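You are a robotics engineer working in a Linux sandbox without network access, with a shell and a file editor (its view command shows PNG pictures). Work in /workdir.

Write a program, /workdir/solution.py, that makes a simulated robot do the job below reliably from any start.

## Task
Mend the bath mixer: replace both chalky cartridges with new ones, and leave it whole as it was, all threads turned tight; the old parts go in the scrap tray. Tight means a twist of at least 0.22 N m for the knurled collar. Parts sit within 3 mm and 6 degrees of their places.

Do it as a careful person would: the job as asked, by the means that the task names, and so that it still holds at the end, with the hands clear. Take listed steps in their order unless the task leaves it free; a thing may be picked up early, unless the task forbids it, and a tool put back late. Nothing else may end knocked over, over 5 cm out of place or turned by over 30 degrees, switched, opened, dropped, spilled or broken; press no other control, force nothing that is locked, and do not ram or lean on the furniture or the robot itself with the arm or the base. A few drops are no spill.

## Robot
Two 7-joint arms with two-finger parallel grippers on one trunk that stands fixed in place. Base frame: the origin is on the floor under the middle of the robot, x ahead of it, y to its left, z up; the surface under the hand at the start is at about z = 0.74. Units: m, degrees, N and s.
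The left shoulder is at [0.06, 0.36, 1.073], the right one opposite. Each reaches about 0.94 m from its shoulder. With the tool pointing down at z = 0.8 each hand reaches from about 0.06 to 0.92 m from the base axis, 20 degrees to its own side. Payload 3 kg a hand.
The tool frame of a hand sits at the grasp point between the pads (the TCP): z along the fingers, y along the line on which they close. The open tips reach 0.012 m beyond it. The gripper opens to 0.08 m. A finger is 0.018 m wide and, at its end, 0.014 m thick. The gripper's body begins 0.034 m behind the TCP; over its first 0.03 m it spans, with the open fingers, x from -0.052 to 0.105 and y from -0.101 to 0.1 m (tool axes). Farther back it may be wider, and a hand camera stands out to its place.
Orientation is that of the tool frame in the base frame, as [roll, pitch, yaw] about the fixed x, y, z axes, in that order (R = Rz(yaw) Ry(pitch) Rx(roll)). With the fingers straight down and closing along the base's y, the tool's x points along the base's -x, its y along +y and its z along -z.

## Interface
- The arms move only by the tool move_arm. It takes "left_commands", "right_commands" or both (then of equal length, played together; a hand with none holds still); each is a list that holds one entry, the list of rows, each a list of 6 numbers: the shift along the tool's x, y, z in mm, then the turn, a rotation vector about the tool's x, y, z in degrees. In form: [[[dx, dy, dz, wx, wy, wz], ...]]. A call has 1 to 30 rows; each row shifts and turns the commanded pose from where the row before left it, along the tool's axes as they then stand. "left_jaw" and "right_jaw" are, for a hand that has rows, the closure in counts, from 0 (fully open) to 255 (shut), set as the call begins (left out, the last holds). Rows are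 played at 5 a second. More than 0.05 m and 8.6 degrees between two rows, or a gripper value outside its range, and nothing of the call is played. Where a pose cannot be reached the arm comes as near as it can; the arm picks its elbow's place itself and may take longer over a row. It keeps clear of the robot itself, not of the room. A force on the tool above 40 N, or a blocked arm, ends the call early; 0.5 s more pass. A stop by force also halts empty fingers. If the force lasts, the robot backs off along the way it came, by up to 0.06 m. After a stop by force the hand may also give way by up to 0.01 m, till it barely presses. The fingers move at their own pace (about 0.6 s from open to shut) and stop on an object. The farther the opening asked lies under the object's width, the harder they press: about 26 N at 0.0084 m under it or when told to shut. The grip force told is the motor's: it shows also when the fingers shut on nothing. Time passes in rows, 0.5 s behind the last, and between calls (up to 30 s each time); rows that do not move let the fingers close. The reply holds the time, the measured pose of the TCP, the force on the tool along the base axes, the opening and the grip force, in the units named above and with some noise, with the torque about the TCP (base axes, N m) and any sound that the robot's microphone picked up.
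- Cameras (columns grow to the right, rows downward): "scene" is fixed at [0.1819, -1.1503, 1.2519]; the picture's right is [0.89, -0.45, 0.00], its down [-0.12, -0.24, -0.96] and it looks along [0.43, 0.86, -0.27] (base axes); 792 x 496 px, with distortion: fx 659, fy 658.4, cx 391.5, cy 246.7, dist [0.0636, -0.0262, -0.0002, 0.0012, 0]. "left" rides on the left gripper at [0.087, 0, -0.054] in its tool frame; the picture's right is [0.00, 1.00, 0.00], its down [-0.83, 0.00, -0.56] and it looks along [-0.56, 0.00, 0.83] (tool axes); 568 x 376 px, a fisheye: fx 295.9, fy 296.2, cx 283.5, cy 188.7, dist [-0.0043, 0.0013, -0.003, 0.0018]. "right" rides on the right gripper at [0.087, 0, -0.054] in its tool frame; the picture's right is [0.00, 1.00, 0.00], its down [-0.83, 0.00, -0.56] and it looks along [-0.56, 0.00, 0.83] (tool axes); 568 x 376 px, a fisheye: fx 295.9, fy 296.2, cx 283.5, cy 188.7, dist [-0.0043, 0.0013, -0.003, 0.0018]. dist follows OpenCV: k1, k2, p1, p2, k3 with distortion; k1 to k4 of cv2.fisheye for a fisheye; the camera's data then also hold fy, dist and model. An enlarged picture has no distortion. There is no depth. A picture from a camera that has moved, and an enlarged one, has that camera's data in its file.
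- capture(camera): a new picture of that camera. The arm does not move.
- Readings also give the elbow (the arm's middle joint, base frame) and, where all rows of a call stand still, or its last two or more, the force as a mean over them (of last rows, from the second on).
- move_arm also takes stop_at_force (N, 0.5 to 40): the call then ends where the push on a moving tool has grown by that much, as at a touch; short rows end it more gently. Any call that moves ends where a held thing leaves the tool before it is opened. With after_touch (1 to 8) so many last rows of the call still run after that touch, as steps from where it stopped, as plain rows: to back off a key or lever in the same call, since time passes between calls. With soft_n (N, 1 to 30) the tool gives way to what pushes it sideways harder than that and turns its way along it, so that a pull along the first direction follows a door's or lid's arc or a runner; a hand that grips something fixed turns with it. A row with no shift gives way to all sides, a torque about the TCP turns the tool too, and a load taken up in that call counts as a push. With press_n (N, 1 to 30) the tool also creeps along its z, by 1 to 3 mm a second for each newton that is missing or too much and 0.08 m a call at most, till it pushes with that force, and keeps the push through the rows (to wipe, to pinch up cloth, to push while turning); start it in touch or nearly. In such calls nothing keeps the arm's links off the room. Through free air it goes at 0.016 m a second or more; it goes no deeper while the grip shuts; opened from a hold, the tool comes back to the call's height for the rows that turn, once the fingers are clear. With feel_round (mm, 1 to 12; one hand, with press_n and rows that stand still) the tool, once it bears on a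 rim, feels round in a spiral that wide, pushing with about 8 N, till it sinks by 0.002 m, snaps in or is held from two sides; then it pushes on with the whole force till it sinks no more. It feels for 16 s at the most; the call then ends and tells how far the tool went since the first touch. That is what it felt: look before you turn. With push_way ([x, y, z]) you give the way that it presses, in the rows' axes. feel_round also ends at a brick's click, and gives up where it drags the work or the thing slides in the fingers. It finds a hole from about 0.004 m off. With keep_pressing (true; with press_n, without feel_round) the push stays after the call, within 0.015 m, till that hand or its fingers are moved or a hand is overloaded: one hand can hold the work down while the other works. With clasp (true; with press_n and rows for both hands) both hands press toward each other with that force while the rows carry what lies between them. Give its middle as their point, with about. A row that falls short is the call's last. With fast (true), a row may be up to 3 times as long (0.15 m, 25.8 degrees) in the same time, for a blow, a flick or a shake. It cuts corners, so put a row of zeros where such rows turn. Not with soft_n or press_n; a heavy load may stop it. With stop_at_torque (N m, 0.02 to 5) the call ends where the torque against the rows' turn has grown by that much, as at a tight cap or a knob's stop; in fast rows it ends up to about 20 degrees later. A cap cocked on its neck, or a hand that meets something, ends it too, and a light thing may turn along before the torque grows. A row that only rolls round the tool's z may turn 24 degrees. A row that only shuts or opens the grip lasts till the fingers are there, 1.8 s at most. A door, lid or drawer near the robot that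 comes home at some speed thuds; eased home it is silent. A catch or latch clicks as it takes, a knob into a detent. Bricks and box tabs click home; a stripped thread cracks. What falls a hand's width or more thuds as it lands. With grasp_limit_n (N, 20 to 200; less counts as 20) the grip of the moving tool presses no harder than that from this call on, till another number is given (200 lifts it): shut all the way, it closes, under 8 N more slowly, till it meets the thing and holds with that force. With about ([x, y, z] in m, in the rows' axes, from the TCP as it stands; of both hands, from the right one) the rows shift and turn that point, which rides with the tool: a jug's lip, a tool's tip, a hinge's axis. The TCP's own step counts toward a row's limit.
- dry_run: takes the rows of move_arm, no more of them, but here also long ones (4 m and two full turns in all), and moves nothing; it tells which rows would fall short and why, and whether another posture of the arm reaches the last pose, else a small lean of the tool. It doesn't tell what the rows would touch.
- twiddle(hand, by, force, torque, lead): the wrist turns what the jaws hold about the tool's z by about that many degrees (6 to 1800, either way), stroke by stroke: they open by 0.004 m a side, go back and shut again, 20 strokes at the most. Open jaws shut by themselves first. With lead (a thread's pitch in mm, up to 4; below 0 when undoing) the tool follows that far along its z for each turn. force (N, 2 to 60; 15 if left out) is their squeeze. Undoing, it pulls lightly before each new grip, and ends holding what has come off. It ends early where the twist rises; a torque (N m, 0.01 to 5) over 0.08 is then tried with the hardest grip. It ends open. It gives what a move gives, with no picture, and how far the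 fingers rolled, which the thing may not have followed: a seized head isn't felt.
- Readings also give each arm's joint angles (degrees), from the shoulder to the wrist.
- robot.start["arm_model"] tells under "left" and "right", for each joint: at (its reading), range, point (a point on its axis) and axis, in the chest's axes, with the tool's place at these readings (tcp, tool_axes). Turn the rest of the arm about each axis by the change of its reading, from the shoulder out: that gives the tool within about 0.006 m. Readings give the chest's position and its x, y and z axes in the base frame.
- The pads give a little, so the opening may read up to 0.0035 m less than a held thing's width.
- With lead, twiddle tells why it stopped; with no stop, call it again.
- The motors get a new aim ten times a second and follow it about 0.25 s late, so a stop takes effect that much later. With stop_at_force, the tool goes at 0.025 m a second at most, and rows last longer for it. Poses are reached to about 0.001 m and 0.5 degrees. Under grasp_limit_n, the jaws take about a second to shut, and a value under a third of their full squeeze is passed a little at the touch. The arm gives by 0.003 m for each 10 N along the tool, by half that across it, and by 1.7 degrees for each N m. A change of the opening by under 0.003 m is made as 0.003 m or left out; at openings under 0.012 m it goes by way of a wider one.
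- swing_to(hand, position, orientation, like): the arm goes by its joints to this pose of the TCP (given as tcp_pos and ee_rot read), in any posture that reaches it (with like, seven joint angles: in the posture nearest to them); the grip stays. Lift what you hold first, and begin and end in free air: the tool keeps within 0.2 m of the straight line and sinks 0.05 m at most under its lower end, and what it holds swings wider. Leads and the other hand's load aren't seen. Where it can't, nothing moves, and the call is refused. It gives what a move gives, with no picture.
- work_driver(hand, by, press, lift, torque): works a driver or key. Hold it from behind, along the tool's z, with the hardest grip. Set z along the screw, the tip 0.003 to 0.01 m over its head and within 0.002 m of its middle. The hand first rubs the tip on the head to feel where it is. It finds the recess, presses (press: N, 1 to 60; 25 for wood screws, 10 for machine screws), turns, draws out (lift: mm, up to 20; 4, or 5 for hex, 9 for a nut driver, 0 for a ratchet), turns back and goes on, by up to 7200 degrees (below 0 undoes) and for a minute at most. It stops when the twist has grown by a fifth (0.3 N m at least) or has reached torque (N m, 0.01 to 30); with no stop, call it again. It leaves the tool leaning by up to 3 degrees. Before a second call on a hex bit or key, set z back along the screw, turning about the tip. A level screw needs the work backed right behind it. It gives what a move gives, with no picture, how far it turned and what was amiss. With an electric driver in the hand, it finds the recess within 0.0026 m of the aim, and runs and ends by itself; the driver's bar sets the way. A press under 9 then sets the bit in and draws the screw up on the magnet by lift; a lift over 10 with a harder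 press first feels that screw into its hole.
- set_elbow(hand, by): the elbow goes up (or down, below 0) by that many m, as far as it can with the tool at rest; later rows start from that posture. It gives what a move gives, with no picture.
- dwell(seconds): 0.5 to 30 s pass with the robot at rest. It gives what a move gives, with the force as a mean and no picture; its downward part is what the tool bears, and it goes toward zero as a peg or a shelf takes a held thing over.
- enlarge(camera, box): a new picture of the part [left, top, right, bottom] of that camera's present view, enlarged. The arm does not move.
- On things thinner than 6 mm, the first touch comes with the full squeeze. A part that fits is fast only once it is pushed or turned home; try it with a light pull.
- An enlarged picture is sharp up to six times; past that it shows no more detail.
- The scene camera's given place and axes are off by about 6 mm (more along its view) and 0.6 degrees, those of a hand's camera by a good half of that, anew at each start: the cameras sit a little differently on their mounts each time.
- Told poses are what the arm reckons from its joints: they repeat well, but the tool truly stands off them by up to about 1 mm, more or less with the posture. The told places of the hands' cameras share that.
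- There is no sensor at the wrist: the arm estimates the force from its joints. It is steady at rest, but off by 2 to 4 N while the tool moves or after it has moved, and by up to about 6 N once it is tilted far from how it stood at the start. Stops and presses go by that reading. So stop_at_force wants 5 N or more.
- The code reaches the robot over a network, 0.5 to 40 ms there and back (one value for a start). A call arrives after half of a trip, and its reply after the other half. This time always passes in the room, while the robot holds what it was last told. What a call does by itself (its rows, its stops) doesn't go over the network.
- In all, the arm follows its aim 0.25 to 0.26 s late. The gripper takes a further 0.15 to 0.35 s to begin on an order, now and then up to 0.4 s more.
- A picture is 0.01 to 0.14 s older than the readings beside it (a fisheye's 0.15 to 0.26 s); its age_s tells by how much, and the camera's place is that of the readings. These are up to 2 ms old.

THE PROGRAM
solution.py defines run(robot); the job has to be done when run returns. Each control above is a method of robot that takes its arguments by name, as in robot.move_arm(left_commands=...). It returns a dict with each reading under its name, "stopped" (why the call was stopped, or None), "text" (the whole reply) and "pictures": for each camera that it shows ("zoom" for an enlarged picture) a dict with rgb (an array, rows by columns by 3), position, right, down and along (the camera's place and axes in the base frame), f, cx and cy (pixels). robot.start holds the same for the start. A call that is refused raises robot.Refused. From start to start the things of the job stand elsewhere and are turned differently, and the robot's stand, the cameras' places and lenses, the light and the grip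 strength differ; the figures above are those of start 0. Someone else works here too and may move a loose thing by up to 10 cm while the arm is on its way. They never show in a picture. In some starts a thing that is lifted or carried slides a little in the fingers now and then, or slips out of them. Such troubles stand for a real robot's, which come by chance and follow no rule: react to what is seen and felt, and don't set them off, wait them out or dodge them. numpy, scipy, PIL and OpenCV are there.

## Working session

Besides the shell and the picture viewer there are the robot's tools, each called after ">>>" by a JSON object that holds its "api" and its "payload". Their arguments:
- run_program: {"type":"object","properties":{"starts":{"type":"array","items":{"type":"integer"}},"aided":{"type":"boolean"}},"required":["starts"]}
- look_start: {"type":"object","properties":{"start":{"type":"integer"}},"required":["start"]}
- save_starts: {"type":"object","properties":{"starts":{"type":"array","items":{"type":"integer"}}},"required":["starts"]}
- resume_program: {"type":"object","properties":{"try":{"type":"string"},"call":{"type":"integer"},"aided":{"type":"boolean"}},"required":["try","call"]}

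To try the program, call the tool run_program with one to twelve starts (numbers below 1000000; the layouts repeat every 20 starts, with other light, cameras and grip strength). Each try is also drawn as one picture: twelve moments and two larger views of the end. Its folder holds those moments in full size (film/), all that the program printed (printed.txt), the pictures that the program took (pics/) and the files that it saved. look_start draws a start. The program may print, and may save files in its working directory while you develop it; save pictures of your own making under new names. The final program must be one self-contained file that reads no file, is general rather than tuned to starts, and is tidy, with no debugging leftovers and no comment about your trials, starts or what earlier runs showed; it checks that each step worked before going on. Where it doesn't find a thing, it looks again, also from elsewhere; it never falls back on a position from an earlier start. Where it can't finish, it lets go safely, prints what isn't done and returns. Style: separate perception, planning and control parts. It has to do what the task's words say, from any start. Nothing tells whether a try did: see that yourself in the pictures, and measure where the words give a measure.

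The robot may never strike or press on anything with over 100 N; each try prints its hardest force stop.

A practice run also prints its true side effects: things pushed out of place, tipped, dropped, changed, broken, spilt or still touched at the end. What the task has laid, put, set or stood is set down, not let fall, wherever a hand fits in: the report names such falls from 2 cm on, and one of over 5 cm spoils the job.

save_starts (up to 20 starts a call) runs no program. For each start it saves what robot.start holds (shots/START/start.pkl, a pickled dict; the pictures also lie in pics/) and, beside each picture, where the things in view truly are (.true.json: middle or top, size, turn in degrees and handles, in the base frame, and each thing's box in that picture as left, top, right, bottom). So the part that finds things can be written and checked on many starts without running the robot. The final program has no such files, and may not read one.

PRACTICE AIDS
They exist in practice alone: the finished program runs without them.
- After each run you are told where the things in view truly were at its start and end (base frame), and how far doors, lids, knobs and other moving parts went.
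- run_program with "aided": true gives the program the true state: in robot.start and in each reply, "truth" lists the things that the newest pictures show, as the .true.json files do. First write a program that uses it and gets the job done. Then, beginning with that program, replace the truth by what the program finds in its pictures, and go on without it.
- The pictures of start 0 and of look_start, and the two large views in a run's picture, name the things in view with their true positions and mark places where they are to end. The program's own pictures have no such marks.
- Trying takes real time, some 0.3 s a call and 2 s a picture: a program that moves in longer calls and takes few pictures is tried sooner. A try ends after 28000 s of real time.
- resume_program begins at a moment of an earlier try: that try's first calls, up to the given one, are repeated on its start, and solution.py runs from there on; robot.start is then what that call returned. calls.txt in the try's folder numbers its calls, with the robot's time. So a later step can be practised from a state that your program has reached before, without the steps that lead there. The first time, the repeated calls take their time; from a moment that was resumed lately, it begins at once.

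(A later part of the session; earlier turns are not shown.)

```bash
cd /workdir && cat src/20_view.py src/30_world.py
```

```text
# ======================================================================================================
# Perception: pictures, and shapes fitted to their edges
# ======================================================================================================

class View:
    """A picture and its camera.  `mount` turns the camera's told pose into its true one."""

    def __init__(self, picture, mount=np.eye(4)):
        self.rgb = np.ascontiguousarray(picture["rgb"][..., :3])
        axes = np.array([picture["right"], picture["down"], picture["along"]], float).T
        self.told = pose(picture["position"], Rotation.from_matrix(axes).as_matrix())
        self.place = self.told @ mount
        self.focal = np.array([picture["f"], picture.get("fy", picture["f"])], float)
        self.centre = np.array([picture["cx"], picture["cy"]], float)
        self.fisheye = np.array(picture["dist"], float) if picture.get("model") == "fisheye" else None
        self.size = np.array(self.rgb.shape[1::-1])
        self._maps = {}

    @property
    def eye(self):
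        return self.place[:3, 3]

    def project(self, points, camera=None):
        local = apply(inverse(self.place if camera is None else camera), points)
        if self.fisheye is None:
            return local[..., :2] / np.maximum(local[..., 2:], 1e-6) * self.focal + self.centre
        radius = np.hypot(local[..., :1], local[..., 1:2]) + 1e-12
        angle = np.arctan2(radius, local[..., 2:])
        angle = angle * np.polyval([*self.fisheye[::-1], 1.0], np.minimum(angle, 1.3) ** 2)
        return local[..., :2] * (angle / radius) * self.focal + self.centre

    def rays(self, pixels):
        flat = (np.asarray(pixels, float) - self.centre) / self.focal
        if self.fisheye is None:
            return unit(np.concatenate([flat, np.ones_like(flat[..., :1])], -1)) @ self.place[:3, :3].T
        bent = angle = np.linalg.norm(flat, axis=-1, keepdims=True)
        for _ in range(4):
            angle = bent / np.polyval([*self.fisheye[::-1], 1.0], angle ** 2)
        return np.concatenate([unit(flat) * np.sin(angle), np.cos(angle)], -1) @ self.place[:3, :3].T

    def on_level(self, pixels, height):
        """Where the pixels' rays meet the level plane at that height."""
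        rays = self.rays(pixels)
        return self.eye + rays * ((height - self.eye[2]) / np.minimum(rays[..., 2:], -1e-3))

    def shows(self, pixels, margin=2):
        return ((pixels >= margin) & (pixels <= self.size - 1 - margin)).all(axis=-1)

    def pixel_size(self, point):
        """How many metres one pixel spans at that point."""
        return float(np.linalg.norm(point - self.eye) / self.focal[0])

    def sample(self, image, pixels):
        shape = np.shape(pixels)[:-1] + image.shape[2:]
        if not len(pixels):
            return np.zeros(shape)
        grid = np.asarray(pixels, np.float32).reshape(len(pixels), -1, 2)
        return cv2.remap(image, grid, None, cv2.INTER_LINEAR, borderMode=cv2.BORDER_REPLICATE).reshape(shape)

    def smooth(self):
        return cv2.GaussianBlur(self.rgb.astype(np.float32), (0, 0), 0.7 if self.fisheye is not None else 1.0)

    def tones(self):
        """For each pixel the logarithms of red over green, of blue over green, and of green."""
        red, green, blue = cv2.split(np.log(self.smooth + 8))
        return cv2.merge([red - green, blue - green, green])

    def slopes(self):
        """The picture's slopes along x and y, colour by colour, relative to its brightness."""
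        scale = 0.125 * 150.0 / max(float(np.percentile(self.smooth, 60)), 40.0)
        return [cv2.Sobel(self.smooth, cv2.CV_32F, *order, scale=scale) for order in ((1, 0), (0, 1))]

    def pixels(self):
        return np.stack(np.meshgrid(*map(np.arange, self.size)), -1)

    def silhouette(self, bodies, grow=0):
        """The pixels that the bodies cover, and those within `grow` pixels of them."""
        mask = np.zeros(self.rgb.shape[:2], np.uint8)
        for body in bodies:
            for skin in body.skins(12 * MM):
                skin = skin[(skin - self.eye) @ self.place[:3, 2] > 0.01]
                if len(skin):
                    cv2.fillConvexPoly(mask, cv2.convexHull(np.round(self.project(skin)).astype(np.int32)), 1)
        return cv2.dilate(mask, disc(grow)) > 0

    def slope_across(self, pixels, normals):
        """The strength of an edge at these pixels that runs square to the normals."""
        along_x, along_y = (self.sample(slope, pixels) for slope in self.slopes)
        across = np.linalg.norm(along_x * normals[..., :1] + along_y * normals[..., 1:], axis=-1)
        lengthwise = np.linalg.norm(along_y * normals[..., :1] - along_x * normals[..., 1:], axis=-1)
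        return np.maximum(across - lengthwise, 0)

    def edge_maps(self, slack):
        """For each direction of the normal, how well an edge shows within `slack` pixels (0 to 1)."""
        if slack not in self._maps:
            if slack == 0:
                along_x, along_y = self.slopes
                xx, xy, yy = ((a * b).sum(axis=-1) for a, b in ((along_x, along_x), (along_x, along_y), (along_y, along_y)))
                angles = np.arange(EDGE_DIRECTIONS) * np.pi / EDGE_DIRECTIONS
                across = np.sqrt(np.maximum([c * c * xx + 2 * c * s * xy + s * s * yy
                                             for c, s in zip(np.cos(angles), np.sin(angles))], 0))
                strength = np.maximum(across - np.roll(across, EDGE_DIRECTIONS // 2, axis=0), 0)
                self._maps[0] = saturate(strength).astype(np.float32)
            else:
                self._maps[slack] = np.array([cv2.GaussianBlur(cv2.dilate(layer, disc(slack)), (0, 0), 0.5 * slack)
                                              for layer in self.edge_maps(0)])
        return self._maps[slack]


EDGE_DIRECTIONS = 8
FAINT_EDGE = 4.0       # the slope, in grey levels a pixel, that counts as half an edge


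def disc(radius):
    return cv2.getStructuringElement(cv2.MORPH_ELLIPSE, (2 * radius + 1, 2 * radius + 1))


def saturate(strength):
    return strength ** 2 / (strength ** 2 + FAINT_EDGE ** 2)


def unhidden(points, eye, body, blockers):
    """Which of the points on the body the eye can see."""
    sights = unit(eye - points)[:, None]
    seen = ~body.contains(points[:, None] + sights * np.geomspace(0.5 * MM, 130 * MM, 36)[:, None], 0.1 * MM).any(axis=1)
    reach = np.linalg.norm(eye - points, axis=1)[:, None, None]
    steps = np.minimum(np.r_[0.3, 1, np.arange(2, 40, 2), np.arange(40, 200, 5)][:, None] * MM, reach - 0.03)
    for blocker in blockers:
        seen[seen] = ~blocker.contains((points[:, None] + sights * steps)[seen], 0.0).any(axis=1)
    return seen


class Outline:
    """The edges of a body that a view ought to show, as short pieces."""

    def __init__(self, view, body, blockers=(), spacing=6.0):
        self.view, self.place = view, body.place
        size = view.pixel_size(body.place[:3, 3])
        points, tangents = body.edges(view.eye, max(spacing * size, 0.8 * MM))
        framed = view.shows(view.project(points))
        self.framed = framed.mean()
        points, tangents = points[framed], tangents[framed]
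        seen = unhidden(points, view.eye, body, blockers)
        points, tangents = points[seen], tangents[seen]
        self.local = apply(inverse(body.place), points)
        self.pixels = view.project(points)
        self.normals = unit(view.project(points + 0.05 * MM * tangents) - self.pixels) @ [[0, 1], [-1, 0]]

    def scores(self, places, slack, most=160):
        """How well the picture bears out the outline with the body at each of these nearby poses."""
        if not len(self.local):
            return np.zeros(len(places))
        pick = np.linspace(0, len(self.local) - 1, min(most, len(self.local))).astype(int)
        angles = np.arctan2(self.normals[pick, 1], self.normals[pick, 0])
        layers = np.round(angles / np.pi * EDGE_DIRECTIONS).astype(int) % EDGE_DIRECTIONS
        points = self.local[pick] @ places[:, :3, :3].transpose(0, 2, 1) + places[:, None, :3, 3]
        pixels = np.round(self.view.project(points)).astype(int)
        columns, rows = np.clip(pixels, 0, self.view.size - 1).transpose(2, 0, 1)
        return (self.view.edge_maps(slack)[layers, rows, columns] * self.view.shows(pixels)).mean(axis=1)

    def matches(self, spread):
        """For each piece, how far along its normal the likeliest edge lies, and how much it counts."""
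        offsets = np.arange(-np.ceil(3 * spread + 1), np.ceil(3 * spread + 1) + 0.25, 0.5)
        if not len(self.local):
            return np.zeros(0), np.zeros(0)
        normals = self.normals[:, None]
        line = self.pixels[:, None] + offsets[:, None] * normals
        sideways = normals @ [[0, 1], [-1, 0]]
        strength = np.mean([self.view.slope_across(line + step * sideways, normals) for step in (-1.5, 0, 1.5)], axis=0)
        before, peak, after = strength[:, :-2], strength[:, 1:-1], strength[:, 2:]
        exact = offsets[1:-1] + 0.25 * np.clip((after - before) / np.maximum(2 * peak - before - after, 1e-6), -1, 1)
        merit = (peak >= before) * (peak > after) * saturate(peak) * np.exp(-0.5 * (exact / spread) ** 2)
        best = np.arange(len(merit)), (merit * peak ** 0.3).argmax(axis=1)
        return exact[best], merit[best]

    def support(self):
        """The share of the outline that the picture shows."""
        return float(self.matches(1.2)[1].sum() / (len(self.local) + 5))


@dataclass
class Sighting:
    place: np.ndarray
    support: float

    @property
    def good(self):
        return self.support >= 0.45


def refine(view, body, pivot, doubt, blockers):
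    """Draws the body onto the picture's edges by least squares.

    `doubt` holds the standard deviations of its shifts (mm) along and its turns about the pivot's axes.
    """
    def place(step):
        return pivot @ nudge(step) @ inverse(pivot) @ body.place

    step, doubt = np.zeros(6), np.array(doubt, float)
    for spread in (3.0, 2.0, 2.0, 1.5, 1.2, 1.0):
        outline = Outline(view, Body(body.solids, place(step)), blockers)
        offsets, weights = outline.matches(spread)
        slopes = np.array([((view.project(apply(place(step + 1e-3 * change), outline.local)) - outline.pixels)
                            * outline.normals).sum(axis=1) / 1e-3 for change in np.diag(doubt)]).T
        weights = weights / max(spread, 2.0) ** 2
        stiffness = slopes.T @ (slopes * weights[:, None]) + np.eye(6)
        step = step + np.linalg.solve(stiffness, slopes.T @ (weights * offsets) - step / doubt) * doubt
    return Sighting(place(step), Outline(view, Body(body.solids, place(step)), blockers).support())


def sweep(outline, axes, reach, step, slack, count):
    """The best few poses on a grid of shifts round the outline's own, each with its score."""
    shifts = lattice(*(np.arange(-np.ceil(most / step), np.ceil(most / step) + 1) * step for most in reach)) @ axes.T
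    places = np.tile(outline.place, (len(shifts), 1, 1))
    places[:, :3, 3] += shifts
    scores, best = outline.scores(places, slack), []
    for _ in range(count):
        index = scores.argmax()
        best.append((scores[index], places[index]))
        scores[np.linalg.norm(shifts - shifts[index], axis=1) < 1.8 * step] = 0
    return best


def fit(view, solids, guesses, reach, doubt, blockers=(), pivot=None):
    """Finds the solids in the picture, up to `reach` mm from one of the guessed poses.

    Reach and doubt go by the pivot's axes; without one, by the base's axes at the solids' origin.
    """
    axes, reach = np.eye(3) if pivot is None else pivot[:3, :3], np.array(reach) * MM
    size = view.pixel_size(guesses[0][:3, 3])
    step = max(2.5 * size, reach.max() / (16 if np.count_nonzero(reach) < 3 else 6))
    slack = int(round(0.7 * step / size))
    rough = [found for guess in guesses
             for found in sweep(Outline(view, Body(solids, guess), blockers), axes, reach, step, slack, 4)]
    rough.sort(key=lambda found: -found[0])
    finer = [sweep(Outline(view, Body(solids, place), blockers), axes, np.minimum(reach, step), step / 3,
                   max(1, slack // 3), 1)[0] for _, place in rough[:8]]
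    finer.sort(key=lambda found: -found[0])
    return max((refine(view, Body(solids, place), pose(place[:3, 3]) if pivot is None else pivot, doubt, blockers)
                for _, place in finer[:2]), key=lambda sighting: sighting.support)


# ======================================================================================================
# Perception: what stands where
# ======================================================================================================

TABLE_HEIGHT = 0.74
WORK_AREA = np.array([[0.25, -0.53], [1.02, 0.56]])


def red(tones):
    return (tones[..., 0] > 0.35) & (tones[..., 1] > -0.5)


def blue(tones):
    return tones[..., 1] - tones[..., 0] > 0.35


def brass(tones):
    return tones[..., 1] < -0.75


def chalky(tones):
    return tones[..., 1] > -0.4


def wooden(tones):
    return (tones[..., 1] < -0.22) & (tones[..., 1] > -0.75)


def black(tones):
    return (tones[..., 2] < np.log(85)) & (np.abs(tones[..., 1]) < 0.3)


def any_colour(tones):
    return np.ones(tones.shape[:-1], bool)


def in_work_area(points):
    return ((points[..., :2] > WORK_AREA[0]) & (points[..., :2] < WORK_AREA[1])).all(axis=-1)


@dataclass(eq=False)
class Thing:
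    """A thing, and where it is thought to be: on the table, or with a holder (a tap, the tray, a hand)."""
    name: str
    kind: Kind
    tint: object = any_colour
    holder: object = None
    local: np.ndarray = None
    lost: bool = True
    rested: np.ndarray = None    # its last pose out of a hand

    @property
    def place(self):
        return self.local if self.holder is None else self.holder.place @ self.local

    @property
    def body(self):
        return Body(self.kind.solids, self.place)

    @property
    def middle(self):
        return apply(self.place, UP * self.kind.height / 2)

    @property
    def tilt(self):
        return angle_between(self.place[:3, 2], UP)

    def note(self, place, holder=None):
        self.local = place if holder is None else inverse(holder.place) @ place
        self.holder, self.lost = holder, False
        if not isinstance(holder, Hand):
            self.rested = place


@dataclass(eq=False)
class Tap(Thing):
    """One side of the mixer, with the parts that it came with and the cartridge that it is to get."""
    old: Thing = None
    collar: Thing = None
    handle: Thing = None
    new: Thing = None
    handle_turn: float = 0.0
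    tight: bool = False

    def bears(self, part, highest=None):
        """Whether the part sits straight on this tap, at its seat or at least no higher than that."""
        if part is None or part.lost or part.holder is not self:
< truncated lines 335-443 >
... foot + marks) - apply(inverse(view.place) @ place, marks)) / (0.8 * MM)
                      for view, place in sightings]
            return np.r_[np.ravel(errors), values[:3] / 3.0, values[3:6] / 0.3, values[8] / 0.8]

        values = least_squares(misfit, np.zeros(9), loss="soft_l1").x
        self.mount = nudge(values[:6])
        return start + values[6:] * MM

    def not_table(self, view, world):
        """Two masks of a wide picture: the work area, and the pixels in it that have not the table's colour."""
        area = in_work_area(view.on_level(view.pixels, world.table))
        area &= (view.rays(view.pixels) @ view.place[:3, 2] > np.cos(np.radians(58)))
        if self.table_tone is None:
            self.table_tone = np.median(view.tones[area], axis=0)
        off = view.tones - self.table_tone
        return area, area & ((np.hypot(off[..., 0], off[..., 1]) > 0.12) | (off[..., 2] < -0.85))


def blobs(view, mask, height):
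    """The middles, at that height, and the areas of the mask's patches that have a sharp edge."""
    mask = cv2.morphologyEx(mask.astype(np.uint8), cv2.MORPH_OPEN, disc(1))
    count, labels, stats, centres = cv2.connectedComponentsWithStats(mask)
    rim = mask > cv2.erode(mask, disc(1))
    sharp = cv2.dilate((np.hypot(*view.slopes).max(axis=-1) > 2 * FAINT_EDGE).astype(np.uint8), disc(1)) > 0
    sharpness = np.bincount(labels[rim & sharp], minlength=count) / np.maximum(np.bincount(labels[rim], minlength=count), 1)
    middles = view.on_level(centres[1:], height)
    return [(middle, area * view.pixel_size(middle) ** 2)
            for middle, area, share in zip(middles, stats[1:, cv2.CC_STAT_AREA], sharpness[1:]) if share > 0.4]


class Sight:
    """Finds things with the hands' cameras, and keeps the world up to date.  It moves nothing."""

    def __init__(self, world):
        self.world = world

    def blockers(self, hand, but=()):
        held = [part.body for part in self.world.held_by(hand) if part not in but]
        return [Body(jaws(hand.width), hand.place), *held, *self.world.bodies(but)]

    @staticmethod
    def has_its_colour(view, thing, place, blockers):
        if not thing.kind.marks:
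            return True
        marks = Body(thing.kind.marks, place).skin(3 * MM)
        marks = marks[view.shows(view.project(marks))]
        marks = marks[unhidden(marks, view.eye, Body(thing.kind.solids, place), blockers)]
        return len(marks) < 10 or thing.tint(view.sample(view.tones, view.project(marks))).mean() > 0.5

    def find_mixer(self, hand, view):
        """Looks for a red cap with a blue one at the taps' spacing, and checks the whole shape there."""
        world, height = self.world, HANDLES.seat + HANDLES.height
        blueness = cv2.GaussianBlur(view.tones[..., 1] - view.tones[..., 0], (0, 0), 2)
        yaws, candidates = np.arange(0, 360, 2), []
        for cap, area in blobs(view, red(view.tones), world.table + height):
            if in_work_area(cap) and 100e-6 < area < 900e-6:
                places = [pose(cap - UP * height, turn("z", yaw)) @ pose((0, -TAP_SPACING / 2, 0)) for yaw in yaws]
                others = view.project([apply(place, (0, -TAP_SPACING / 2, height)) for place in places])
                merits = view.sample(blueness, others) * view.shows(others)
                candidates.append((merits.max() + min(area / 400e-6, 1), places[merits.argmax()]))
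        whole = (*BOARD, *PIPES, *(Body(kind.solids, pose((0, side * TAP_SPACING / 2, kind.seat)))
                           for side in (1, -1) for kind in (PILLARS, COLLARS, HANDLES)))
        for _, place in sorted(candidates, key=lambda candidate: -candidate[0])[:3]:
            close = hand.camera.close(hand.place, Body(whole, place).skin(20 * MM), 15 * MM)
            sighting = fit(close, whole, [spun(place, yaw) for yaw in (-6, -3, 0, 3, 6)], (14, 14, 0), (5, 5, 3, 0.3, 0.3, 3),
                           self.blockers(hand))
            if sighting.good:
                return world.place_mixer(pose([*sighting.place[:2, 3], world.table], turn("z", heading(sighting.place[:3, 0]))))

    def find_leaflet(self, hand, view):
        """Looks for a large white patch with a straight front edge of the leaflet's width."""
        world = self.world
        white = hand.camera.not_table(view, world)[1] & chalky(view.tones) & ~black(view.tones)
        white &= ~view.silhouette(self.blockers(hand), 3)
        white = cv2.morphologyEx(white.astype(np.uint8), cv2.MORPH_OPEN, disc(2))
        _, labels, stats, _ = cv2.connectedComponentsWithStats(white)
        areas = stats[:, cv2.CC_STAT_AREA] * (np.arange(len(stats)) > 0)
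        if areas.max() < 500:
            return
        patch = view.on_level(view.pixels[areas[labels] > 0.15 * areas.max()], world.table)
        hull = cv2.approxPolyDP(cv2.convexHull(patch[:, :2].astype(np.float32)), 0.01, True)[:, 0]
        guesses = []
        for start, end in zip(hull, np.roll(hull, -1, axis=0)):
            place = pose([*(start + end) / 2, world.table], turn("z", heading(end - start) + 90))
            if np.linalg.norm(end - start) > 0.25 and apply(inverse(place), view.eye)[0] < 0:
                guesses += [spun(place, yaw) @ pose((0, shift, 0)) for yaw in (-2, 0, 2) for shift in (-0.05, 0, 0.05)]
        if guesses:
            sighting = fit(view, LEAFLET, guesses, (25, 25, 0), (8, 8, 1, 0.2, 0.5, 2), self.blockers(hand))
            world.leaflet = sighting.place if sighting.good else None

    def recognise(self, hand, thing, spot):
        """The best that an enlarged picture shows of the thing near that spot: standing, lying or leaning."""
        world, kind = self.world, thing.kind
        floor = world.floor(spot, [thing])
        view = hand.camera.close(hand.place, Body(kind.solids, kind.resting(floor)).skin(), 35 * MM)
        blockers = [body for body in self.blockers(hand, [thing]) if body.solids is not TRAY]
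        cases = [(floor, (0,), 0.5)] + [(floor, kind.falls, 4)] * bool(kind.falls)
        near = [body for body in world.bodies([thing]) if body.distance(floor + UP * 10 * MM) < 30 * MM]
        if kind.falls and near:
            cases += [(floor * [1, 1, 0] + UP * world.table, (22, 45, 67, 112, 135, 157), 9)]
        best = Sighting(None, 0.0)
        for ground, tilts, doubt in cases:
            guesses = [kind.resting(ground, yaw, tilt) for tilt in tilts
                       for yaw in (range(0, 360, 12) if tilt % 180 else np.arange(0, kind.period or 1, 7.5))]
            sighting = fit(view, kind.solids, guesses, (22, 22, 0), (4, 4, max(1.5, doubt / 2), doubt, doubt, 5), blockers)
            if sighting.support > best.support and self.has_its_colour(view, thing, sighting.place, blockers):
                best = sighting
            if best.support > 0.62:
                break
        return best

    def note_resting(self, thing, place):
        """Notes the thing at that pose, but square on what it rests on if it is nearly so."""
        tray = self.world.tray
        if abs(place[2, 2]) > np.cos(np.radians(3)):
            place = pose(place[:3, 3], turn_onto(place[:3, 2], UP * np.sign(place[2, 2])) @ place[:3, :3])
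        thing.note(place)
        gap = thing.body.skin()[:, 2].min() - self.world.floor(thing.middle, [thing])[2]
        in_tray = thing is not tray and not tray.lost and tray.body.distance(np.r_[thing.middle[:2], tray.middle[2]]) < -5 * MM
        thing.note(lifted(place, -gap if abs(gap) < 6 * MM else 0.0), tray if in_tray else None)

    def take_stock(self, hand):
        """Compares a wide picture with the world, and looks closer where they differ."""
        world, view = self.world, hand.camera.wide()
        if world.mixer is None:
            self.find_mixer(hand, view)
        if world.mixer is None:
            return
        if world.leaflet is None:
            self.find_leaflet(hand, view)
        area, covered = hand.camera.not_table(view, world)

        def in_sight(but=()):
            return area & ~view.silhouette(self.blockers(hand, but), 5)

        def strange():
            return [(spot, size) for spot, size in blobs(view, covered & in_sight(), world.table + 0.02) if size > 150e-6]

        for thing in world.loose():
            free = in_sight([thing, *world.held_by(thing)])
            if not thing.lost:
                own = view.silhouette([thing.body])
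                framed = view.shows(view.project(thing.body.skin(20 * MM))).all()
                gone = framed and (own & free).sum() > 0.6 * own.sum() > 0 and covered[own & free].mean() < 0.2
                if not gone and not any(level_distance(spot, thing.middle) < 0.17 for spot, _ in strange()):
                    continue
                thing.lost = gone
            self.search(hand, view, thing, covered, free)
        world.strays = [stray for stray in world.strays if not (view.silhouette([stray]) & in_sight()).any()]
        world.strays += [Body(STRAY, pose([*spot[:2], world.table])) for spot, _ in strange()]

    def search(self, hand, view, thing, covered, free):
        """Tries the patches of a wide picture that could be the thing, nearest to its last place first."""
        world, kind = self.world, thing.kind
        masks = [(covered & free, 0.0)]
        if thing.lost and thing in world.parts:
            upon = [body for body in self.blockers(hand) if not any(body.solids is flat for flat in (BOARD, TRAY, BLOCK))]
            clear = covered & ~view.silhouette(upon, 3)
            masks += [(clear & view.silhouette([body], 5) & ~tint(view.tones), height)
                      for body, height, tint in world.surfaces()]
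        size = np.prod(np.sort(np.ptp(Body(kind.solids, np.eye(4)).skin(), axis=0))[1:])
        tinted = True if kind is HANDLES else thing.tint(view.tones)
        spots = [spot for mask, height in masks for spot, extent in blobs(view, mask & tinted, world.table + height + kind.height / 3)
                 if 0.05 * size < extent < 2.5 * size]
        if thing.local is not None:
            spots.sort(key=lambda spot: level_distance(spot, thing.middle))
        best, tried = Sighting(None, 0.0), []
        for spot in spots:
            if best.support < 0.55 and len(tried) < 4 and all(level_distance(spot, other) > 0.015 for other in tried):
                tried.append(spot)
                best = max(best, self.recognise(hand, thing, spot), key=lambda sighting: sighting.support)
        if best.good:
            self.note_resting(thing, best.place)

    def fit_tap(self, hand, view, tap, reach=(5, 5, 0)):
        world = self.world
        guess = pose([*tap.place[:2, 3], world.table], tap.place[:3, :3])
        return fit(view, world.stack(tap), [guess], reach, (3, 3, 0.8 + reach[2] / 3, 0.3, 0.3, 3),
                   self.blockers(hand, [tap, *world.held_by(tap)]), pivot=lifted(guess, COLLARS.entry))

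    def note_tap(self, tap, sighting):
        tap.note(pose(apply(sighting.place, UP * COLLARS.entry) - UP * COLLARS.entry, tap.place[:3, :3]))

    def check(self, hand, thing):
        """Whether an enlarged picture shows the thing about where it is thought to be; notes just where."""
        if thing.holder in self.world.taps:
            return self.check_on_tap(hand, thing, thing.holder)
        view = hand.camera.close(hand.place, thing.body.skin(), 20 * MM)
        blockers = [body for body in self.blockers(hand, [thing, *self.world.held_by(thing)]) if body.solids is not TRAY]
        level = abs(wrap(thing.tilt, 180)) < 3
        turns = (-12, -6, 0, 6, 12) if thing.kind.period or not level else (0,)
        guesses = [swivelled(thing.place, thing.middle, yaw) for yaw in turns]
        doubt = (3, 3, 0.8, 0.4, 0.4, 4) if level else (3, 3, 1.5, 4, 4, 4)
        sighting = fit(view, thing.kind.solids, guesses, (12, 12, 0), doubt, blockers)
        found = sighting.good and self.has_its_colour(view, thing, sighting.place, blockers)
        if found:
            self.note_resting(thing, sighting.place)
        return found

    def check_on_tap(self, hand, part, tap):
        """Whether an enlarged picture shows the part on the tap; notes at what height."""
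        guess = part.local if part.holder is tap else pose(UP * (part.kind.rest + 10 * MM), turn("z", tap.handle_turn))
        points = Body((*self.world.stack(tap), Body(part.kind.solids, guess)), tap.place).skin()
        view = hand.camera.close(hand.place, points[points[:, 2] > tap.place[2, 3] + 50 * MM], 8 * MM)
        sighting = self.fit_tap(hand, view, tap)
        if sighting.good:
            self.note_tap(tap, sighting)
        blockers = self.blockers(hand, [part])
        centred = tap.place @ pose(UP * guess[2, 3], turn("z", heading(guess[:3, 0])))
        guesses = [spun(centred, yaw) for yaw in (np.arange(-45, 45, 7.5) if part.kind.period else [0])]
        sighting = fit(view, part.kind.solids, guesses, (0, 0, 12), (0.3, 0.3, 2, 1, 1, 4), blockers)
        if sighting.support < 0.55:
            middle = apply(centred, UP * part.kind.height / 2)
            guesses = [pose(middle, turn("yz", (tilt, way)) @ turn("z", -way)) @ shifted(guess, -middle)
                       for guess in guesses[::3] for tilt in (6, 16, 28) for way in range(0, 360, 45)]
            askew = fit(view, part.kind.solids, guesses, (8, 8, 20), (2, 2, 2, 5, 5, 5), blockers)
            sighting = askew if askew.support > sighting.support + 0.05 else sighting
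        found = sighting.good and self.has_its_colour(view, part, sighting.place, blockers)
        if found:
            part.note(sighting.place, tap)
        return found

    def check_grip(self, hand, part, tap=None):
        """Notes how the part sits in the fingers and, from the same picture, where the tap under it is."""
        points = part.body.skin()
        if tap is not None:
            points = np.vstack([points, lifted(tap.place, 55 * MM)[:3, 3] + lattice([-0.02, 0.02], [-0.02, 0.02], [0])])
        view = hand.camera.close(hand.place, points, 8 * MM)
        blockers = self.blockers(hand, [part])
        rotation = turn_onto(part.local[:3, 2], part.local[:3, 2] * [1, 0, 1]) @ part.local[:3, :3]
        centred = pose(part.local[:3, 3] * [1, 0, 1], rotation)
        sighting = Sighting(None, 0.0)
        for pitches, reach in (((0,), (3, 1.2, 3)), (range(-48, 49, 6), (14, 0, 22))):
            if sighting.support < 0.55:
                guesses = [hand.place @ pose(rotation=turn("y", pitch)) @ centred for pitch in pitches]
                other = fit(view, part.kind.solids, guesses, reach, (3, 0.7, 3, 1, 4, 4), blockers, pivot=hand.place)
                sighting = other if other.support > sighting.support + 0.03 else sighting
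        if sighting.support < 0.35:
            raise Trouble(f"the {part.name} does not show in the fingers")
        part.note(sighting.place, hand)
        if tap is not None:
            sighting = self.fit_tap(hand, view, tap)
            if sighting.good:
                self.note_tap(tap, sighting)
```

```bash
cd /workdir && sed -n 85,205p src/30_world.py
```

```text
    tight: bool = False

    def bears(self, part, highest=None):
        """Whether the part sits straight on this tap, at its seat or at least no higher than that."""
        if part is None or part.lost or part.holder is not self:
            return False
        twist = wrap(heading(part.local[:3, 0]) - self.handle_turn, part.kind.period) if part.kind.period else 0
        return part.local[2, 3] < (highest or part.kind.seat + 2 * MM) and part.tilt < 4 and abs(twist) < 4


class World:
    """All that is known of the table and the things on it."""

    def __init__(self):
        self.table = TABLE_HEIGHT
        self.mixer = self.leaflet = None
        self.strays = []
        self.tray, self.block = Thing("scrap tray", TRAYS, black), Thing("spares block", BLOCKS, wooden)
        self.spares = [Thing("new cartridge", CARTRIDGES, brass) for _ in range(2)]
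        self.taps = [Tap(f"{name} tap", PILLARS, old=Thing(f"old {name} cartridge", CARTRIDGES, chalky),
                         collar=Thing(f"{name} collar", COLLARS), handle=Thing(f"{name} handle", HANDLES, tint))
                     for name, tint in (("hot", red), ("cold", blue))]
        self.parts = self.spares + [part for tap in self.taps for part in (tap.old, tap.collar, tap.handle)]
        self.things = [self.tray, self.block, *self.parts, *self.taps]

    def place_mixer(self, place):
        """Notes the mixer, whole, at that pose."""
        self.mixer = place
        for tap, side in zip(self.taps, (1, -1)):
            tap.note(place @ pose((0, side * TAP_SPACING / 2, 0)))
            for part in (tap.old, tap.collar, tap.handle):
                part.note(lifted(tap.place, part.kind.seat), tap)

    def lose(self, thing):
        """Keeps only where the thing was last."""
        thing.note(thing.place)
        thing.lost = True

    def faults(self):
        """What is not yet as it should be."""
        for tap in self.taps:
            if tap.old.lost or tap.old.holder is not self.tray:
                yield f"The {tap.old.name} is not in the scrap tray."
            for name, part in (("new cartridge", tap.new), ("collar", tap.collar), ("handle", tap.handle)):
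                if not tap.bears(part):
                    yield f"The {tap.name} has no {name} in its place."
            if not tap.tight:
                yield f"The {tap.collar.name} has not been tightened."

    def held_by(self, holder):
        return [part for part in self.parts if part.holder is holder and not part.lost]

    def stack(self, tap):
        """The tap's pillar and the parts on it, as solids."""
        return (*PILLAR, *(Body(part.kind.solids, part.local) for part in self.held_by(tap)))

    def top(self, tap):
        return Body(self.stack(tap), tap.place).skin()[:, 2].max()

    def loose(self):
        return [thing for thing in self.things if thing not in self.taps and (thing.lost or thing.holder in (None, self.tray))]

    def bodies(self, but=()):
        """All that stands on the table or on the mixer."""
        fixtures = (BOARD, self.mixer), (PIPES, self.mixer), (LEAFLET + LEAFLET_STAND, self.leaflet)
        fixed = [Body(solids, place) for solids, place in fixtures if place is not None]
        return fixed + [thing.body for thing in self.things
                        if not thing.lost and thing not in but and not isinstance(thing.holder, Hand)]

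    def surfaces(self, but=()):
        """The things on which a part may come to rest, each with the height at which it does and its colour."""
        board = [] if self.mixer is None else [(Body(BOARD, self.mixer), 20 * MM, wooden)]
        others = (self.tray, TRAY_FLOOR), (self.block, BLOCKS.height)
        return board + [(thing.body, height, thing.tint) for thing, height in others
                        if not thing.lost and thing not in but]

    def floor(self, position, but=()):
        """The point under that position at which a part would come to rest."""
        position = np.array([*position[:2], self.table])
        heights = [height for body, height, _ in self.surfaces(but) if body.distance(position + UP * MM) < 0]
        return position + UP * max(heights, default=0)


class Camera:
    """A hand's camera."""

    def __init__(self, robot, side, tool):
        self.robot, self.side = robot, side
        self.lens = View(robot.start["pictures"][side])
        self.in_tool = inverse(tool) @ self.lens.told
        self.mount = np.eye(4)
        self.table_tone = None

    def wide(self):
        return View(self.robot.capture(camera=self.side)["pictures"][self.side], self.mount)

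    def close(self, tool, points, margin):
        """An enlarged picture of the points and of `margin` metres round them."""
        camera = tool @ self.in_tool @ self.mount
        pixels = np.clip(self.lens.project(points, camera), 0, self.lens.size)
        spare = margin / np.linalg.norm(points.mean(axis=0) - camera[:3, 3]) * self.lens.focal[0]
        half = np.clip(np.ptp(pixels, axis=0).max() / 2 + spare, self.lens.size[0] / 12, self.lens.size[1] / 2 - 1)
        middle = np.clip((pixels.min(axis=0) + pixels.max(axis=0)) / 2, half, self.lens.size - half)
        box = [int(edge) for edge in (*(middle - half), *(middle + half))]
        return View(self.robot.enlarge(camera=self.side, box=box)["pictures"]["zoom"], self.mount)

    def calibrate(self, sightings, table):
        """Works out the camera's mount, and the true pose of a tap, from views of it from several sides."""
        marks = np.array([[0, 0, 60], [0, 0, 95], [0, 0, 130]]) * MM
        start = np.r_[np.mean([place[:2, 3] for _, place in sightings], axis=0), table]

        def misfit(values):
            mount, foot = nudge(values[:6]), start + values[6:] * MM
            errors = [(apply(inverse(view.told @ mount), foot + marks) - apply(inverse(view.place) @ place, marks)) / (0.8 * MM)
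                      for view, place in sightings]
            return np.r_[np.ravel(errors), values[:3] / 3.0, values[3:6] / 0.3, values[8] / 0.8]

        values = least_squares(misfit, np.zeros(9), loss="soft_l1").x
        self.mount = nudge(values[:6])
        return start + values[6:] * MM
```

```bash
cd /workdir && cat src/40_planning.py src/50_control.py
```

```text
# ======================================================================================================
# Planning: which hand takes a part how, and where it goes
# ======================================================================================================

DOWN = turn("y", 180)      # the tool pointing down, with its camera on the robot's side
SPARE_OPENING = 24 * MM    # how much wider than a part the jaws open,
TIGHT_OPENING = 10 * MM    # and how much where there is little room
CARRY_HEIGHT = 38 * MM     # of a load over the table
FREE_HEIGHT = 0.16         # of an empty hand over the table
MEETING = np.array([0.45, 0.0, 0.0])    # over this point one hand passes a part to the other
CELL = 4 * MM              # of the map of heights, which begins at this corner:
MAP_CORNER = np.array([-0.1, -0.9])


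def tool_pose(position, yaw=0.0, lean=0.0):
    """The tool pointing down; a lean above 0 lifts its camera."""
    return pose(position, turn("z", yaw) @ DOWN @ turn("y", lean))


def cheapest_first(options, surcharge):
    """The options, each given after its cost, by that cost plus a surcharge that is worked out as late as may be."""
    heap = [(cost, index, False, option) for index, (cost, option) in enumerate(options) if cost < np.inf]
    heapq.heapify(heap)
    while heap:
        cost, index, settled, option = heapq.heappop(heap)
        if settled:
            yield option
        elif (extra := surcharge(option)) < np.inf:
            heapq.heappush(heap, (cost + extra, index, True, option))


class Reach:
    """What an arm can reach, going by its model."""

    def __init__(self, start, side):
        model = start["arm_model"][side]
        points, tool = np.array(model["point"]), np.array(model["tool_axes"]).T
        self.shoulder = start["chest position"] + points[1] @ np.array(start["chest axes"])
        self.length = np.linalg.norm(points[3] - points[1]) + np.linalg.norm(points[5] - points[3])
        wrist = (points[5] - model["tcp"]) @ tool
        self.wrist_back, self.wrist_aside = -wrist[2], np.hypot(*wrist[:2])
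        self.mid_roll, self.roll_sense = np.mean(model["range"][6]), np.sign(model["axis"][6] @ tool[:, 2])
        self.easy_yaw = heading((tool @ DOWN.T)[:, 0]) + (self.mid_roll - model["at"][6]) * model["axis"][6][2]

    def wrist(self, tool):
        flange = apply(tool, (0, 0, -self.wrist_back))
        inward = self.shoulder - flange
        return flange + unit(inward - tool[:3, 2] * (inward @ tool[:3, 2])) * self.wrist_aside

    def split(self, tool):
        """The tool's yaw, within the turn that the wrist can make, and its lean as a rotation vector."""
        lean = unit(np.cross(-UP, tool[:3, 2])) * angle_between(-UP, tool[:3, 2])
        yaw = heading((nudge([0, 0, 0, *-lean])[:3, :3] @ tool[:3, :3] @ DOWN.T)[:, 0])
        return self.easy_yaw + wrap(yaw - self.easy_yaw), lean

    def strain(self, tool, yaw=0.0):
        """How awkward a pose is for the arm, or infinity; `yaw` is the tool's turn that suits best."""
        slack = self.length - np.linalg.norm(self.wrist(tool) - self.shoulder)
        own_yaw, lean = self.split(tool)
        if slack < 0.008 or abs(own_yaw - self.easy_yaw) > 150:
            return np.inf
        return max(0.0, 0.03 - slack) / 0.01 + abs(own_yaw - yaw) / 90 + np.linalg.norm(lean) / 8

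    def way(self, start, end, step, turn_step):
        """Poses from one to the other, with the wrist turning the way that it can."""
        (first_yaw, first_lean), (last_yaw, last_lean) = self.split(start), self.split(end)
        turning = abs(last_yaw - first_yaw) + np.linalg.norm(last_lean - first_lean)
        count = int(np.ceil(max(np.linalg.norm(end[:3, 3] - start[:3, 3]) / step, turning / turn_step, 1)))
        states = np.linspace([*start[:3, 3], first_yaw, *first_lean], [*end[:3, 3], last_yaw, *last_lean], count + 1)
        return [pose(state[:3], nudge([0, 0, 0, *state[4:]])[:3, :3] @ turn("z", state[3]) @ DOWN) for state in states[1:]]


@dataclass(eq=False)
class Goal:
    """Where a part is to be set down."""
    places: list
    holder: Thing = None
    keyed: bool = False        # whether its turn about its axis matters
    most_lean: float = 55.0    # of the tool


@dataclass
class Hold:
    """A way of taking a part."""
    hand: "Hand"
    tool: np.ndarray
    grasp: Grasp
    opening: float


class Planner:
    def __init__(self, world):
        self.world = world

    def obstacles(self, but=()):
        bodies = self.world.bodies(but) + self.world.strays
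        return np.vstack([np.zeros((1, 3)), *(body.skin(9 * MM if body.solids[0] is LEAFLET[0] else 5 * MM) for body in bodies)])

    def clearance(self, hand, tool, opening, obstacles):
        """The least gap between the hand at that pose and the obstacles or the table."""
        gripper, wrist = Body(jaws(opening) + WRIST, tool), hand.reach.wrist(tool)
        skin = gripper.skin(40 * MM)
        near = obstacles[((obstacles > skin.min(axis=0) - 0.03) & (obstacles < skin.max(axis=0) + 0.03)).all(axis=1)]
        gaps = [gripper.distance(near).min(initial=0.03), np.linalg.norm(obstacles - wrist, axis=1).min() - 0.075]
        return min(*gaps, skin[:, 2].min() - self.world.table + 4 * MM, wrist[2] - self.world.table - 0.075)

    def is_free(self, hand, tool):
        """Whether the open hand has reach and room at that pose."""
        return hand.reach.strain(tool) < np.inf and self.clearance(hand, tool, FULL_OPENING, self.obstacles()) > 0.015

    def lookout(self, hand, spot, yaw, lean, distance):
        """The pose from which the hand's camera looks at that spot of the table, if the hand can take it."""
        target = np.array([*spot[:2], self.world.table])
        tool = tool_pose((0, 0, 0), yaw, lean)
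        tool = shifted(tool, target - apply(tool @ hand.camera.in_tool, UP * distance))
        return tool if self.is_free(hand, tool) else None

    def crowding(self, hand, tool, opening, obstacles):
        """How tight it is for the hand to come straight down to that pose, or infinity."""
        gap = min(self.clearance(hand, lifted(tool, height), opening, obstacles) for height in (0, 0.03, 0.07))
        return np.inf if gap < 3 * MM else max(0.0, 12 * MM - gap) / (2 * MM)

    def holds(self, hand, part):
        """The ways in which the hand can take the part, the best first."""
        place, kind, options = part.place, part.kind, []
        on_tap, lying = part.holder in self.world.taps, 20 < part.tilt < 160
        screwed = on_tap and kind is COLLARS and not lying
        if kind.period:
            closings = [(spun(place, 45 + 90 * quarter)[:3, 1], 0) for quarter in range(4)]
        elif lying:
            across = unit(np.cross(place[:3, 2], UP))
            closings = [(turn("z", side + off) @ across, abs(off) / 4) for side in (0, 180) for off in (0, -15, 15)]
        else:
            closings = [(turn("z", angle)[:, 1], 0) for angle in range(0, 360, 15)]
        grasps = kind.grasps[:1] if on_tap else kind.low_grasps * lying + kind.grasps
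        leans = (0,) if screwed else (0, -6, 6, -12, 12, -20, 20, -30, 30, 40, 50)
        floor = min(self.world.floor(part.middle)[2], part.body.skin()[:, 2].min())
        for (rank, grasp), (closing, skew), lean in itertools.product(enumerate(grasps), closings, leans):
            if abs(closing[2]) < 0.4:
                tool = backed(tool_pose(apply(place, UP * grasp.height), heading(closing) - 90, lean), grasp.beyond)
                tool = lifted(tool, max(0.0, floor + 2.5 * MM - Body(FINGER[:1], tool).skin(40 * MM)[:, 2].min()))
                cost = hand.reach.strain(tool, hand.reach.easy_yaw * screwed) + 5 * rank + skew
                options += [(cost + extra, Hold(hand, tool, grasp, grasp.width + spare))
                            for spare, extra in ((SPARE_OPENING, 0), (TIGHT_OPENING, 4))]
        obstacles = self.obstacles([part, part.holder, *self.world.held_by(part.holder)] if on_tap else [part])
        return cheapest_first(options, lambda hold: self.crowding(hand, hold.tool, hold.opening, obstacles))

    @staticmethod
    def follow(tool, part, before):
        """The tool pose that was meant for the part at the pose `before`, moved along with it."""
        if part.kind.period:
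            yaw = heading((part.place[:3, :3] @ before[:3, :3].T)[:, 0])
        else:
            yaw = wrap(heading(part.place[:3, 2]) - heading(before[:3, 2])) if 20 < part.tilt < 160 else 0.0
        return swivelled(shifted(tool, part.middle - apply(before, UP * part.kind.height / 2)), part.middle, yaw)

    def puts(self, hand, part, grip, width, goal):
        """The poses at which the hand can set the part down, the best first; `grip` is its pose in the tool."""
        kind, options, on_tap = part.kind, [], goal.holder in self.world.taps
        firm = abs(inverse(grip)[2, 3] - kind.grasps[0].height - kind.grasps[0].beyond) < 6 * MM
        for (rank, place), spin in itertools.product(enumerate(goal.places), range(0, 360, 90 if goal.keyed else 15)):
            place = swivelled(place, apply(place, UP * kind.height / 2), spin)
            tool = place @ inverse(grip)
            if angle_between(tool[:3, 2], -UP) <= goal.most_lean and (firm or not on_tap):
                options.append((hand.reach.strain(tool) + 0.3 * rank + 3 * (goal.keyed and spin != 0), place))
        obstacles = self.obstacles([part, goal.holder, *self.world.held_by(goal.holder)] if on_tap else [part])

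        def crowding(place):
            if not on_tap and not self.has_room(part, place, goal.holder):
                return np.inf
            return self.crowding(hand, place @ inverse(grip), width + SPARE_OPENING, obstacles)

        return cheapest_first(options, crowding)

    @staticmethod
    def takes(taker, part, grip, width):
        """The ways in which the other hand can take the part out of a hand, in that hand's tool frame."""
        options, giver = [], Body(jaws(width + SPARE_OPENING) + WRIST, np.eye(4))
        spins = heading(inverse(grip)[:3, 1]) + np.arange(0, 360, part.kind.period or 30)
        for (rank, grasp), spin, lean in itertools.product(enumerate(part.kind.grasps), spins, (0, -12, 12, -25, 25)):
            tool = grip @ backed(tool_pose(UP * grasp.height, spin, lean), grasp.beyond)
            options.append((5 * rank + abs(lean) / 4, Hold(taker, tool, grasp, grasp.width + SPARE_OPENING)))

        def crowding(hold):
            skin = Body(jaws(hold.opening), hold.tool).skin(), Body(WRIST, hold.tool).skin(10 * MM)
            shifts = 0, -0.02 * hold.tool[:3, 2], -0.05 * hold.tool[:3, 2], 0.02 * UP, 0.05 * UP
            gap = min(giver.distance(np.vstack(skin) + shift).min() for shift in shifts)
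            return np.inf if gap < 4 * MM else max(0.0, 8 * MM - gap) / MM

        return cheapest_first(options, crowding)

    def meetings(self, giver, part, grip, width, taker):
        """Poses at which a hand can hold out its part, each with the hold that the other takes, the best first."""
        relief, toward = self.relief(), unit((taker.reach.shoulder - giver.reach.shoulder) * [0, 1, 0])
        options = []
        for rank, hold in enumerate(itertools.islice(self.takes(taker, part, grip, width), 4)):
            for roll in range(0, 360, 15):
                tool = pose(MEETING + UP * self.world.table, turn("y", roll) @ turn_onto(UP - hold.tool[:3, 2], toward))
                load = Body(jaws(width + SPARE_OPENING) + (Body(part.kind.solids, grip),), tool)
                lift = max(self.lift(giver, load, relief, CARRY_HEIGHT),
                           *(self.lift(taker, Body(jaws(hold.opening), backed(tool @ hold.tool, back)), relief, CARRY_HEIGHT)
                             for back in (0, 0.06, 0.12)))
                tool = lifted(tool, lift + 0.01)
                strain = sum(hand.reach.strain(place, hand.reach.easy_yaw) for hand, place in ((giver, tool), (taker, tool @ hold.tool)))
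                options.append((strain + 0.3 * rank + lift / 0.03, (tool, Hold(taker, tool @ hold.tool, hold.grasp, hold.opening))))
        return cheapest_first(options, lambda option: 0)

    @staticmethod
    def set_at(part, spot, upright):
        """The part's pose on a level surface at that spot: upright, or as it last lay."""
        if upright or angle_between(part.rested[:3, 2], UP) < 20:
            return pose(spot)
        place = pose(-part.rested[:3, 2] * part.kind.height / 2, part.rested[:3, :3])
        return shifted(place, spot - UP * Body(part.kind.solids, place).skin()[:, 2].min())

    def on_table(self, part, near, hands, upright=True):
        """Free spots of the table, near a point, that all these hands reach with ease."""
        spots = lattice(np.arange(0.36, 0.72, 0.02), np.arange(-0.44, 0.45, 0.02), [self.world.table])
        room = np.min([body.distance(spots + UP * height) for body in self.world.bodies([part]) + self.world.strays
                       for height in (0.01, 0.05)], axis=0)
        costs = np.linalg.norm((spots - near)[:, :2], axis=1) + 5 * np.maximum(0.09 - room, 0) + np.where(room < 0.05, np.inf, 0)
        for hand in hands:
            distance = np.linalg.norm((spots - hand.reach.shoulder)[:, :2], axis=1)
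            costs[(distance > hand.reach.length - 0.02) | (distance < 0.36)] = np.inf
        chosen = []
        while len(chosen) < 6 and costs.min() < np.inf:
            chosen.append(spots[costs.argmin()])
            costs[np.linalg.norm(spots - chosen[-1], axis=1) < 0.05] = np.inf
        if not chosen:
            raise Trouble(f"the table has no room for the {part.name}")
        return Goal([self.set_at(part, spot, upright) for spot in chosen])

    def in_tray(self, part):
        """Spots well inside the tray, as far from what is in it as may be."""
        tray = self.world.tray
        spots = apply(tray.place, lattice([-0.024, 0, 0.024], [-0.024, 0, 0.024], [TRAY_FLOOR]))
        others = [other.body.distance(spots + UP * 0.01) for other in self.world.held_by(tray) if other is not part]
        room = np.min(others, axis=0) if others else 0.06 - np.abs(np.linalg.norm(spots - tray.middle, axis=1) - 0.026)
        return Goal([self.set_at(part, spot, False) for spot in spots[np.argsort(-room)]], tray, most_lean=35)

    def has_room(self, part, place, tray):
        """Whether the part would stand free at that pose, and well inside the tray if it is meant for that."""
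        skin = Body(part.kind.solids, place).skin()
        if tray is not None and (tray.lost or np.abs(apply(inverse(tray.place), skin)[:, :2]).max() > 0.05):
            return False
        return all(body.distance(skin).min() > 4 * MM for body in self.world.bodies([part, tray]) + self.world.strays)

    @staticmethod
    def on_tap(part, tap):
        place = lifted(spun(tap.place, tap.handle_turn), part.kind.rest)
        return Goal([place], tap, keyed=bool(part.kind.period), most_lean=14)

    def relief(self):
        """For each cell of a map, the height that a hand or its load has to keep there."""
        obstacles, relief = self.obstacles(), np.zeros((400, 450), np.float32)
        np.maximum.at(relief, self.cells(obstacles, relief), obstacles[:, 2] + 12 * MM)
        return cv2.dilate(relief, disc(4))

    @staticmethod
    def cells(points, relief):
        return tuple(np.clip((points[:, :2] - MAP_CORNER) / CELL, 0, np.array(relief.shape) - 1).astype(int).T)

    def lift(self, hand, gripper, relief, least):
        """How far the gripper and the wrist have to rise to keep over the relief and `least` over the table."""
        tool = gripper.place
        skin = np.vstack([body.skin(12 * MM) for body in (gripper, Body(WRIST, tool), Body(JOINT, pose(hand.reach.wrist(tool))))])
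        return float((np.maximum(relief[self.cells(skin, relief)], self.world.table + least) - skin[:, 2]).max())

    def route(self, hand, target):
        """Poses that lead from over the hand to over the target, above all that stands between; a load is kept low."""
        load = tuple(Body(part.kind.solids, part.local) for part in self.world.held_by(hand))
        way, relief = [hand.place, *hand.reach.way(hand.place, target, 0.025, 8)], self.relief()
        solids, least = (jaws(hand.width) + load, CARRY_HEIGHT) if load else (jaws(FULL_OPENING), FREE_HEIGHT)
        straight = np.array([tool[2, 3] for tool in way])
        heights = straight + [self.lift(hand, Body(solids, tool), relief, least) for tool in way]
        heights = np.max([heights, np.r_[heights[1:], 0], np.r_[0, heights[:-1]]], axis=0)
        kept = [0, -1] if load else slice(None)
        heights[kept] = np.maximum(heights, straight)[kept]
        heights = np.minimum(np.maximum.accumulate(heights), np.maximum.accumulate(heights[::-1])[::-1])
        return [lifted(tool, rise) for tool, rise in zip(way, heights - straight)]


# ======================================================================================================
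# Control: the hands
# ======================================================================================================

FULL_OPENING = 0.08
STILL = [0.0] * 6
GIVE = 0.15 * MM       # how far the arm bends for each N from the side


def rows_through(start, poses):
    steps = [inverse(before) @ after for before, after in zip([start, *poses], poses)]
    return [[*map(float, step[:3, 3] / MM), *map(float, Rotation.from_matrix(step[:3, :3]).as_rotvec(degrees=True))]
            for step in steps]


class Hand:
    def __init__(self, robot, side):
        self.robot, self.side = robot, side
        self.read(robot.start)
        self.reach = Reach(robot.start, side)
        self.camera = Camera(robot, side, self.place)

    def read(self, reply):
        self.place = pose(reply[f"{self.side}_tcp_pos"], turn("xyz", reply[f"{self.side}_ee_rot"]))
        self.force = np.array(reply[f"{self.side}_ft_force"])
        self.torque = np.array(reply[f"{self.side}_wrist_torque"])
        self.width = reply[f"{self.side}_gripper_width"]
        self.roll = reply[f"{self.side}_joint angles"][6]
        return reply

    def play(self, rows, opening=None, **options):
        """Plays the rows; tells why they were stopped, if they were."""
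        if opening is not None:
            options[f"{self.side}_jaw"] = int(np.clip(round(255 * (1 - opening / FULL_OPENING)), 0, 255))
        for first in range(0, len(rows), 30):
            reply = self.read(self.robot.move_arm(**{f"{self.side}_commands": [rows[first:first + 30]]}, **options))
            if reply["stopped"]:
                return reply["stopped"]
        return None

    def way(self, poses, step, turn_step):
        return [tool for before, after in zip([self.place, *poses], poses)
                for tool in self.reach.way(before, after, step, turn_step)]

    def move(self, *poses, step=0.035, **options):
        return self.play(rows_through(self.place, self.way(poses, step, 8.4)) + [STILL], **options)

    def shift(self, offset, step, **options):
        return self.move(shifted(self.place, offset), step=step, **options)

    def can_follow(self, poses):
        rows = rows_through(self.place, self.way(poses, 0.4, 60))
        return "fall short" not in self.robot.dry_run(**{f"{self.side}_commands": [rows]})["text"]

    def set_jaws(self, opening):
        self.play([STILL] * 5, opening)

    def align(self, miss, tolerance=0.3 * MM):
        """Shifts the tool until the offset that `miss` gives is small."""
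        for gain in (1.0, 0.7, 0.6, 0.5, 0.5):
            if np.linalg.norm(miss()) < tolerance:
                break
            self.shift(gain * miss(), 0.01)

    def push(self, force, depth, miss=lambda: np.zeros(3)):
        """Goes down step by step until the tool bears what `force` gives or has gone that deep, and lets off again.

        The arm bends sideways under load, so each step also takes up the offset that `miss` gives.
        """
        start, unloaded, sent = self.place[:3, 3], self.force, np.zeros(3)
        while -sent[2] < depth + 0.03:
            load = self.force - unloaded
            if load[2] > force() or start[2] - self.place[2, 3] > depth:
                break
            aside = load * [1, 1, 0]
            step = 0.7 * miss() + unit(aside) * max(0.0, np.linalg.norm(aside) - 3.5) * GIVE
            step[2] = -2 * MM if load[2] < 21 else -1.2 * MM
            if self.shift(step, 1.2 * MM):
                return
            sent += step
        self.shift(self.place[:3, 3] - start - sent, 3 * MM)

    def feel_round(self):
        """Feels for the hole round the point on which the held part bears."""
        self.play([STILL] * 5, press_n=8, feel_round=3, push_way=[*map(float, -self.place[2, :3])])

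    def tug(self):
        """Pulls lightly at what the jaws hold; tells whether it came along, and lets off if not."""
        height, unloaded = self.place[2, 3], self.force[2]
        stopped = self.shift(UP * 6 * MM, 2 * MM)
        came = self.place[2, 3] > height + 4 * MM and self.force[2] > unloaded - 6
        if not came and not stopped:
            self.shift(UP * (self.place[2, 3] - height - 6 * MM), 2 * MM)
        return came

    def twiddle(self, **options):
        return self.read(self.robot.twiddle(hand=self.side, **options))

    def unwind(self):
        """Rolls the tool back if the wrist is near an end of its range."""
        roll = self.roll - self.reach.mid_roll
        if abs(roll) > 125:
            self.play([[0, 0, 0, 0, 0, float(-15 * np.sign(roll) * self.reach.roll_sense)]] * int(abs(roll) / 15 - 6) + [STILL])

    def wrench(self):
        """Turns what the jaws hold clockwise, as hard as their pads allow."""
        self.play([[0, 0, 0, 0, 0, 3.0]] * 5 + [STILL])
```

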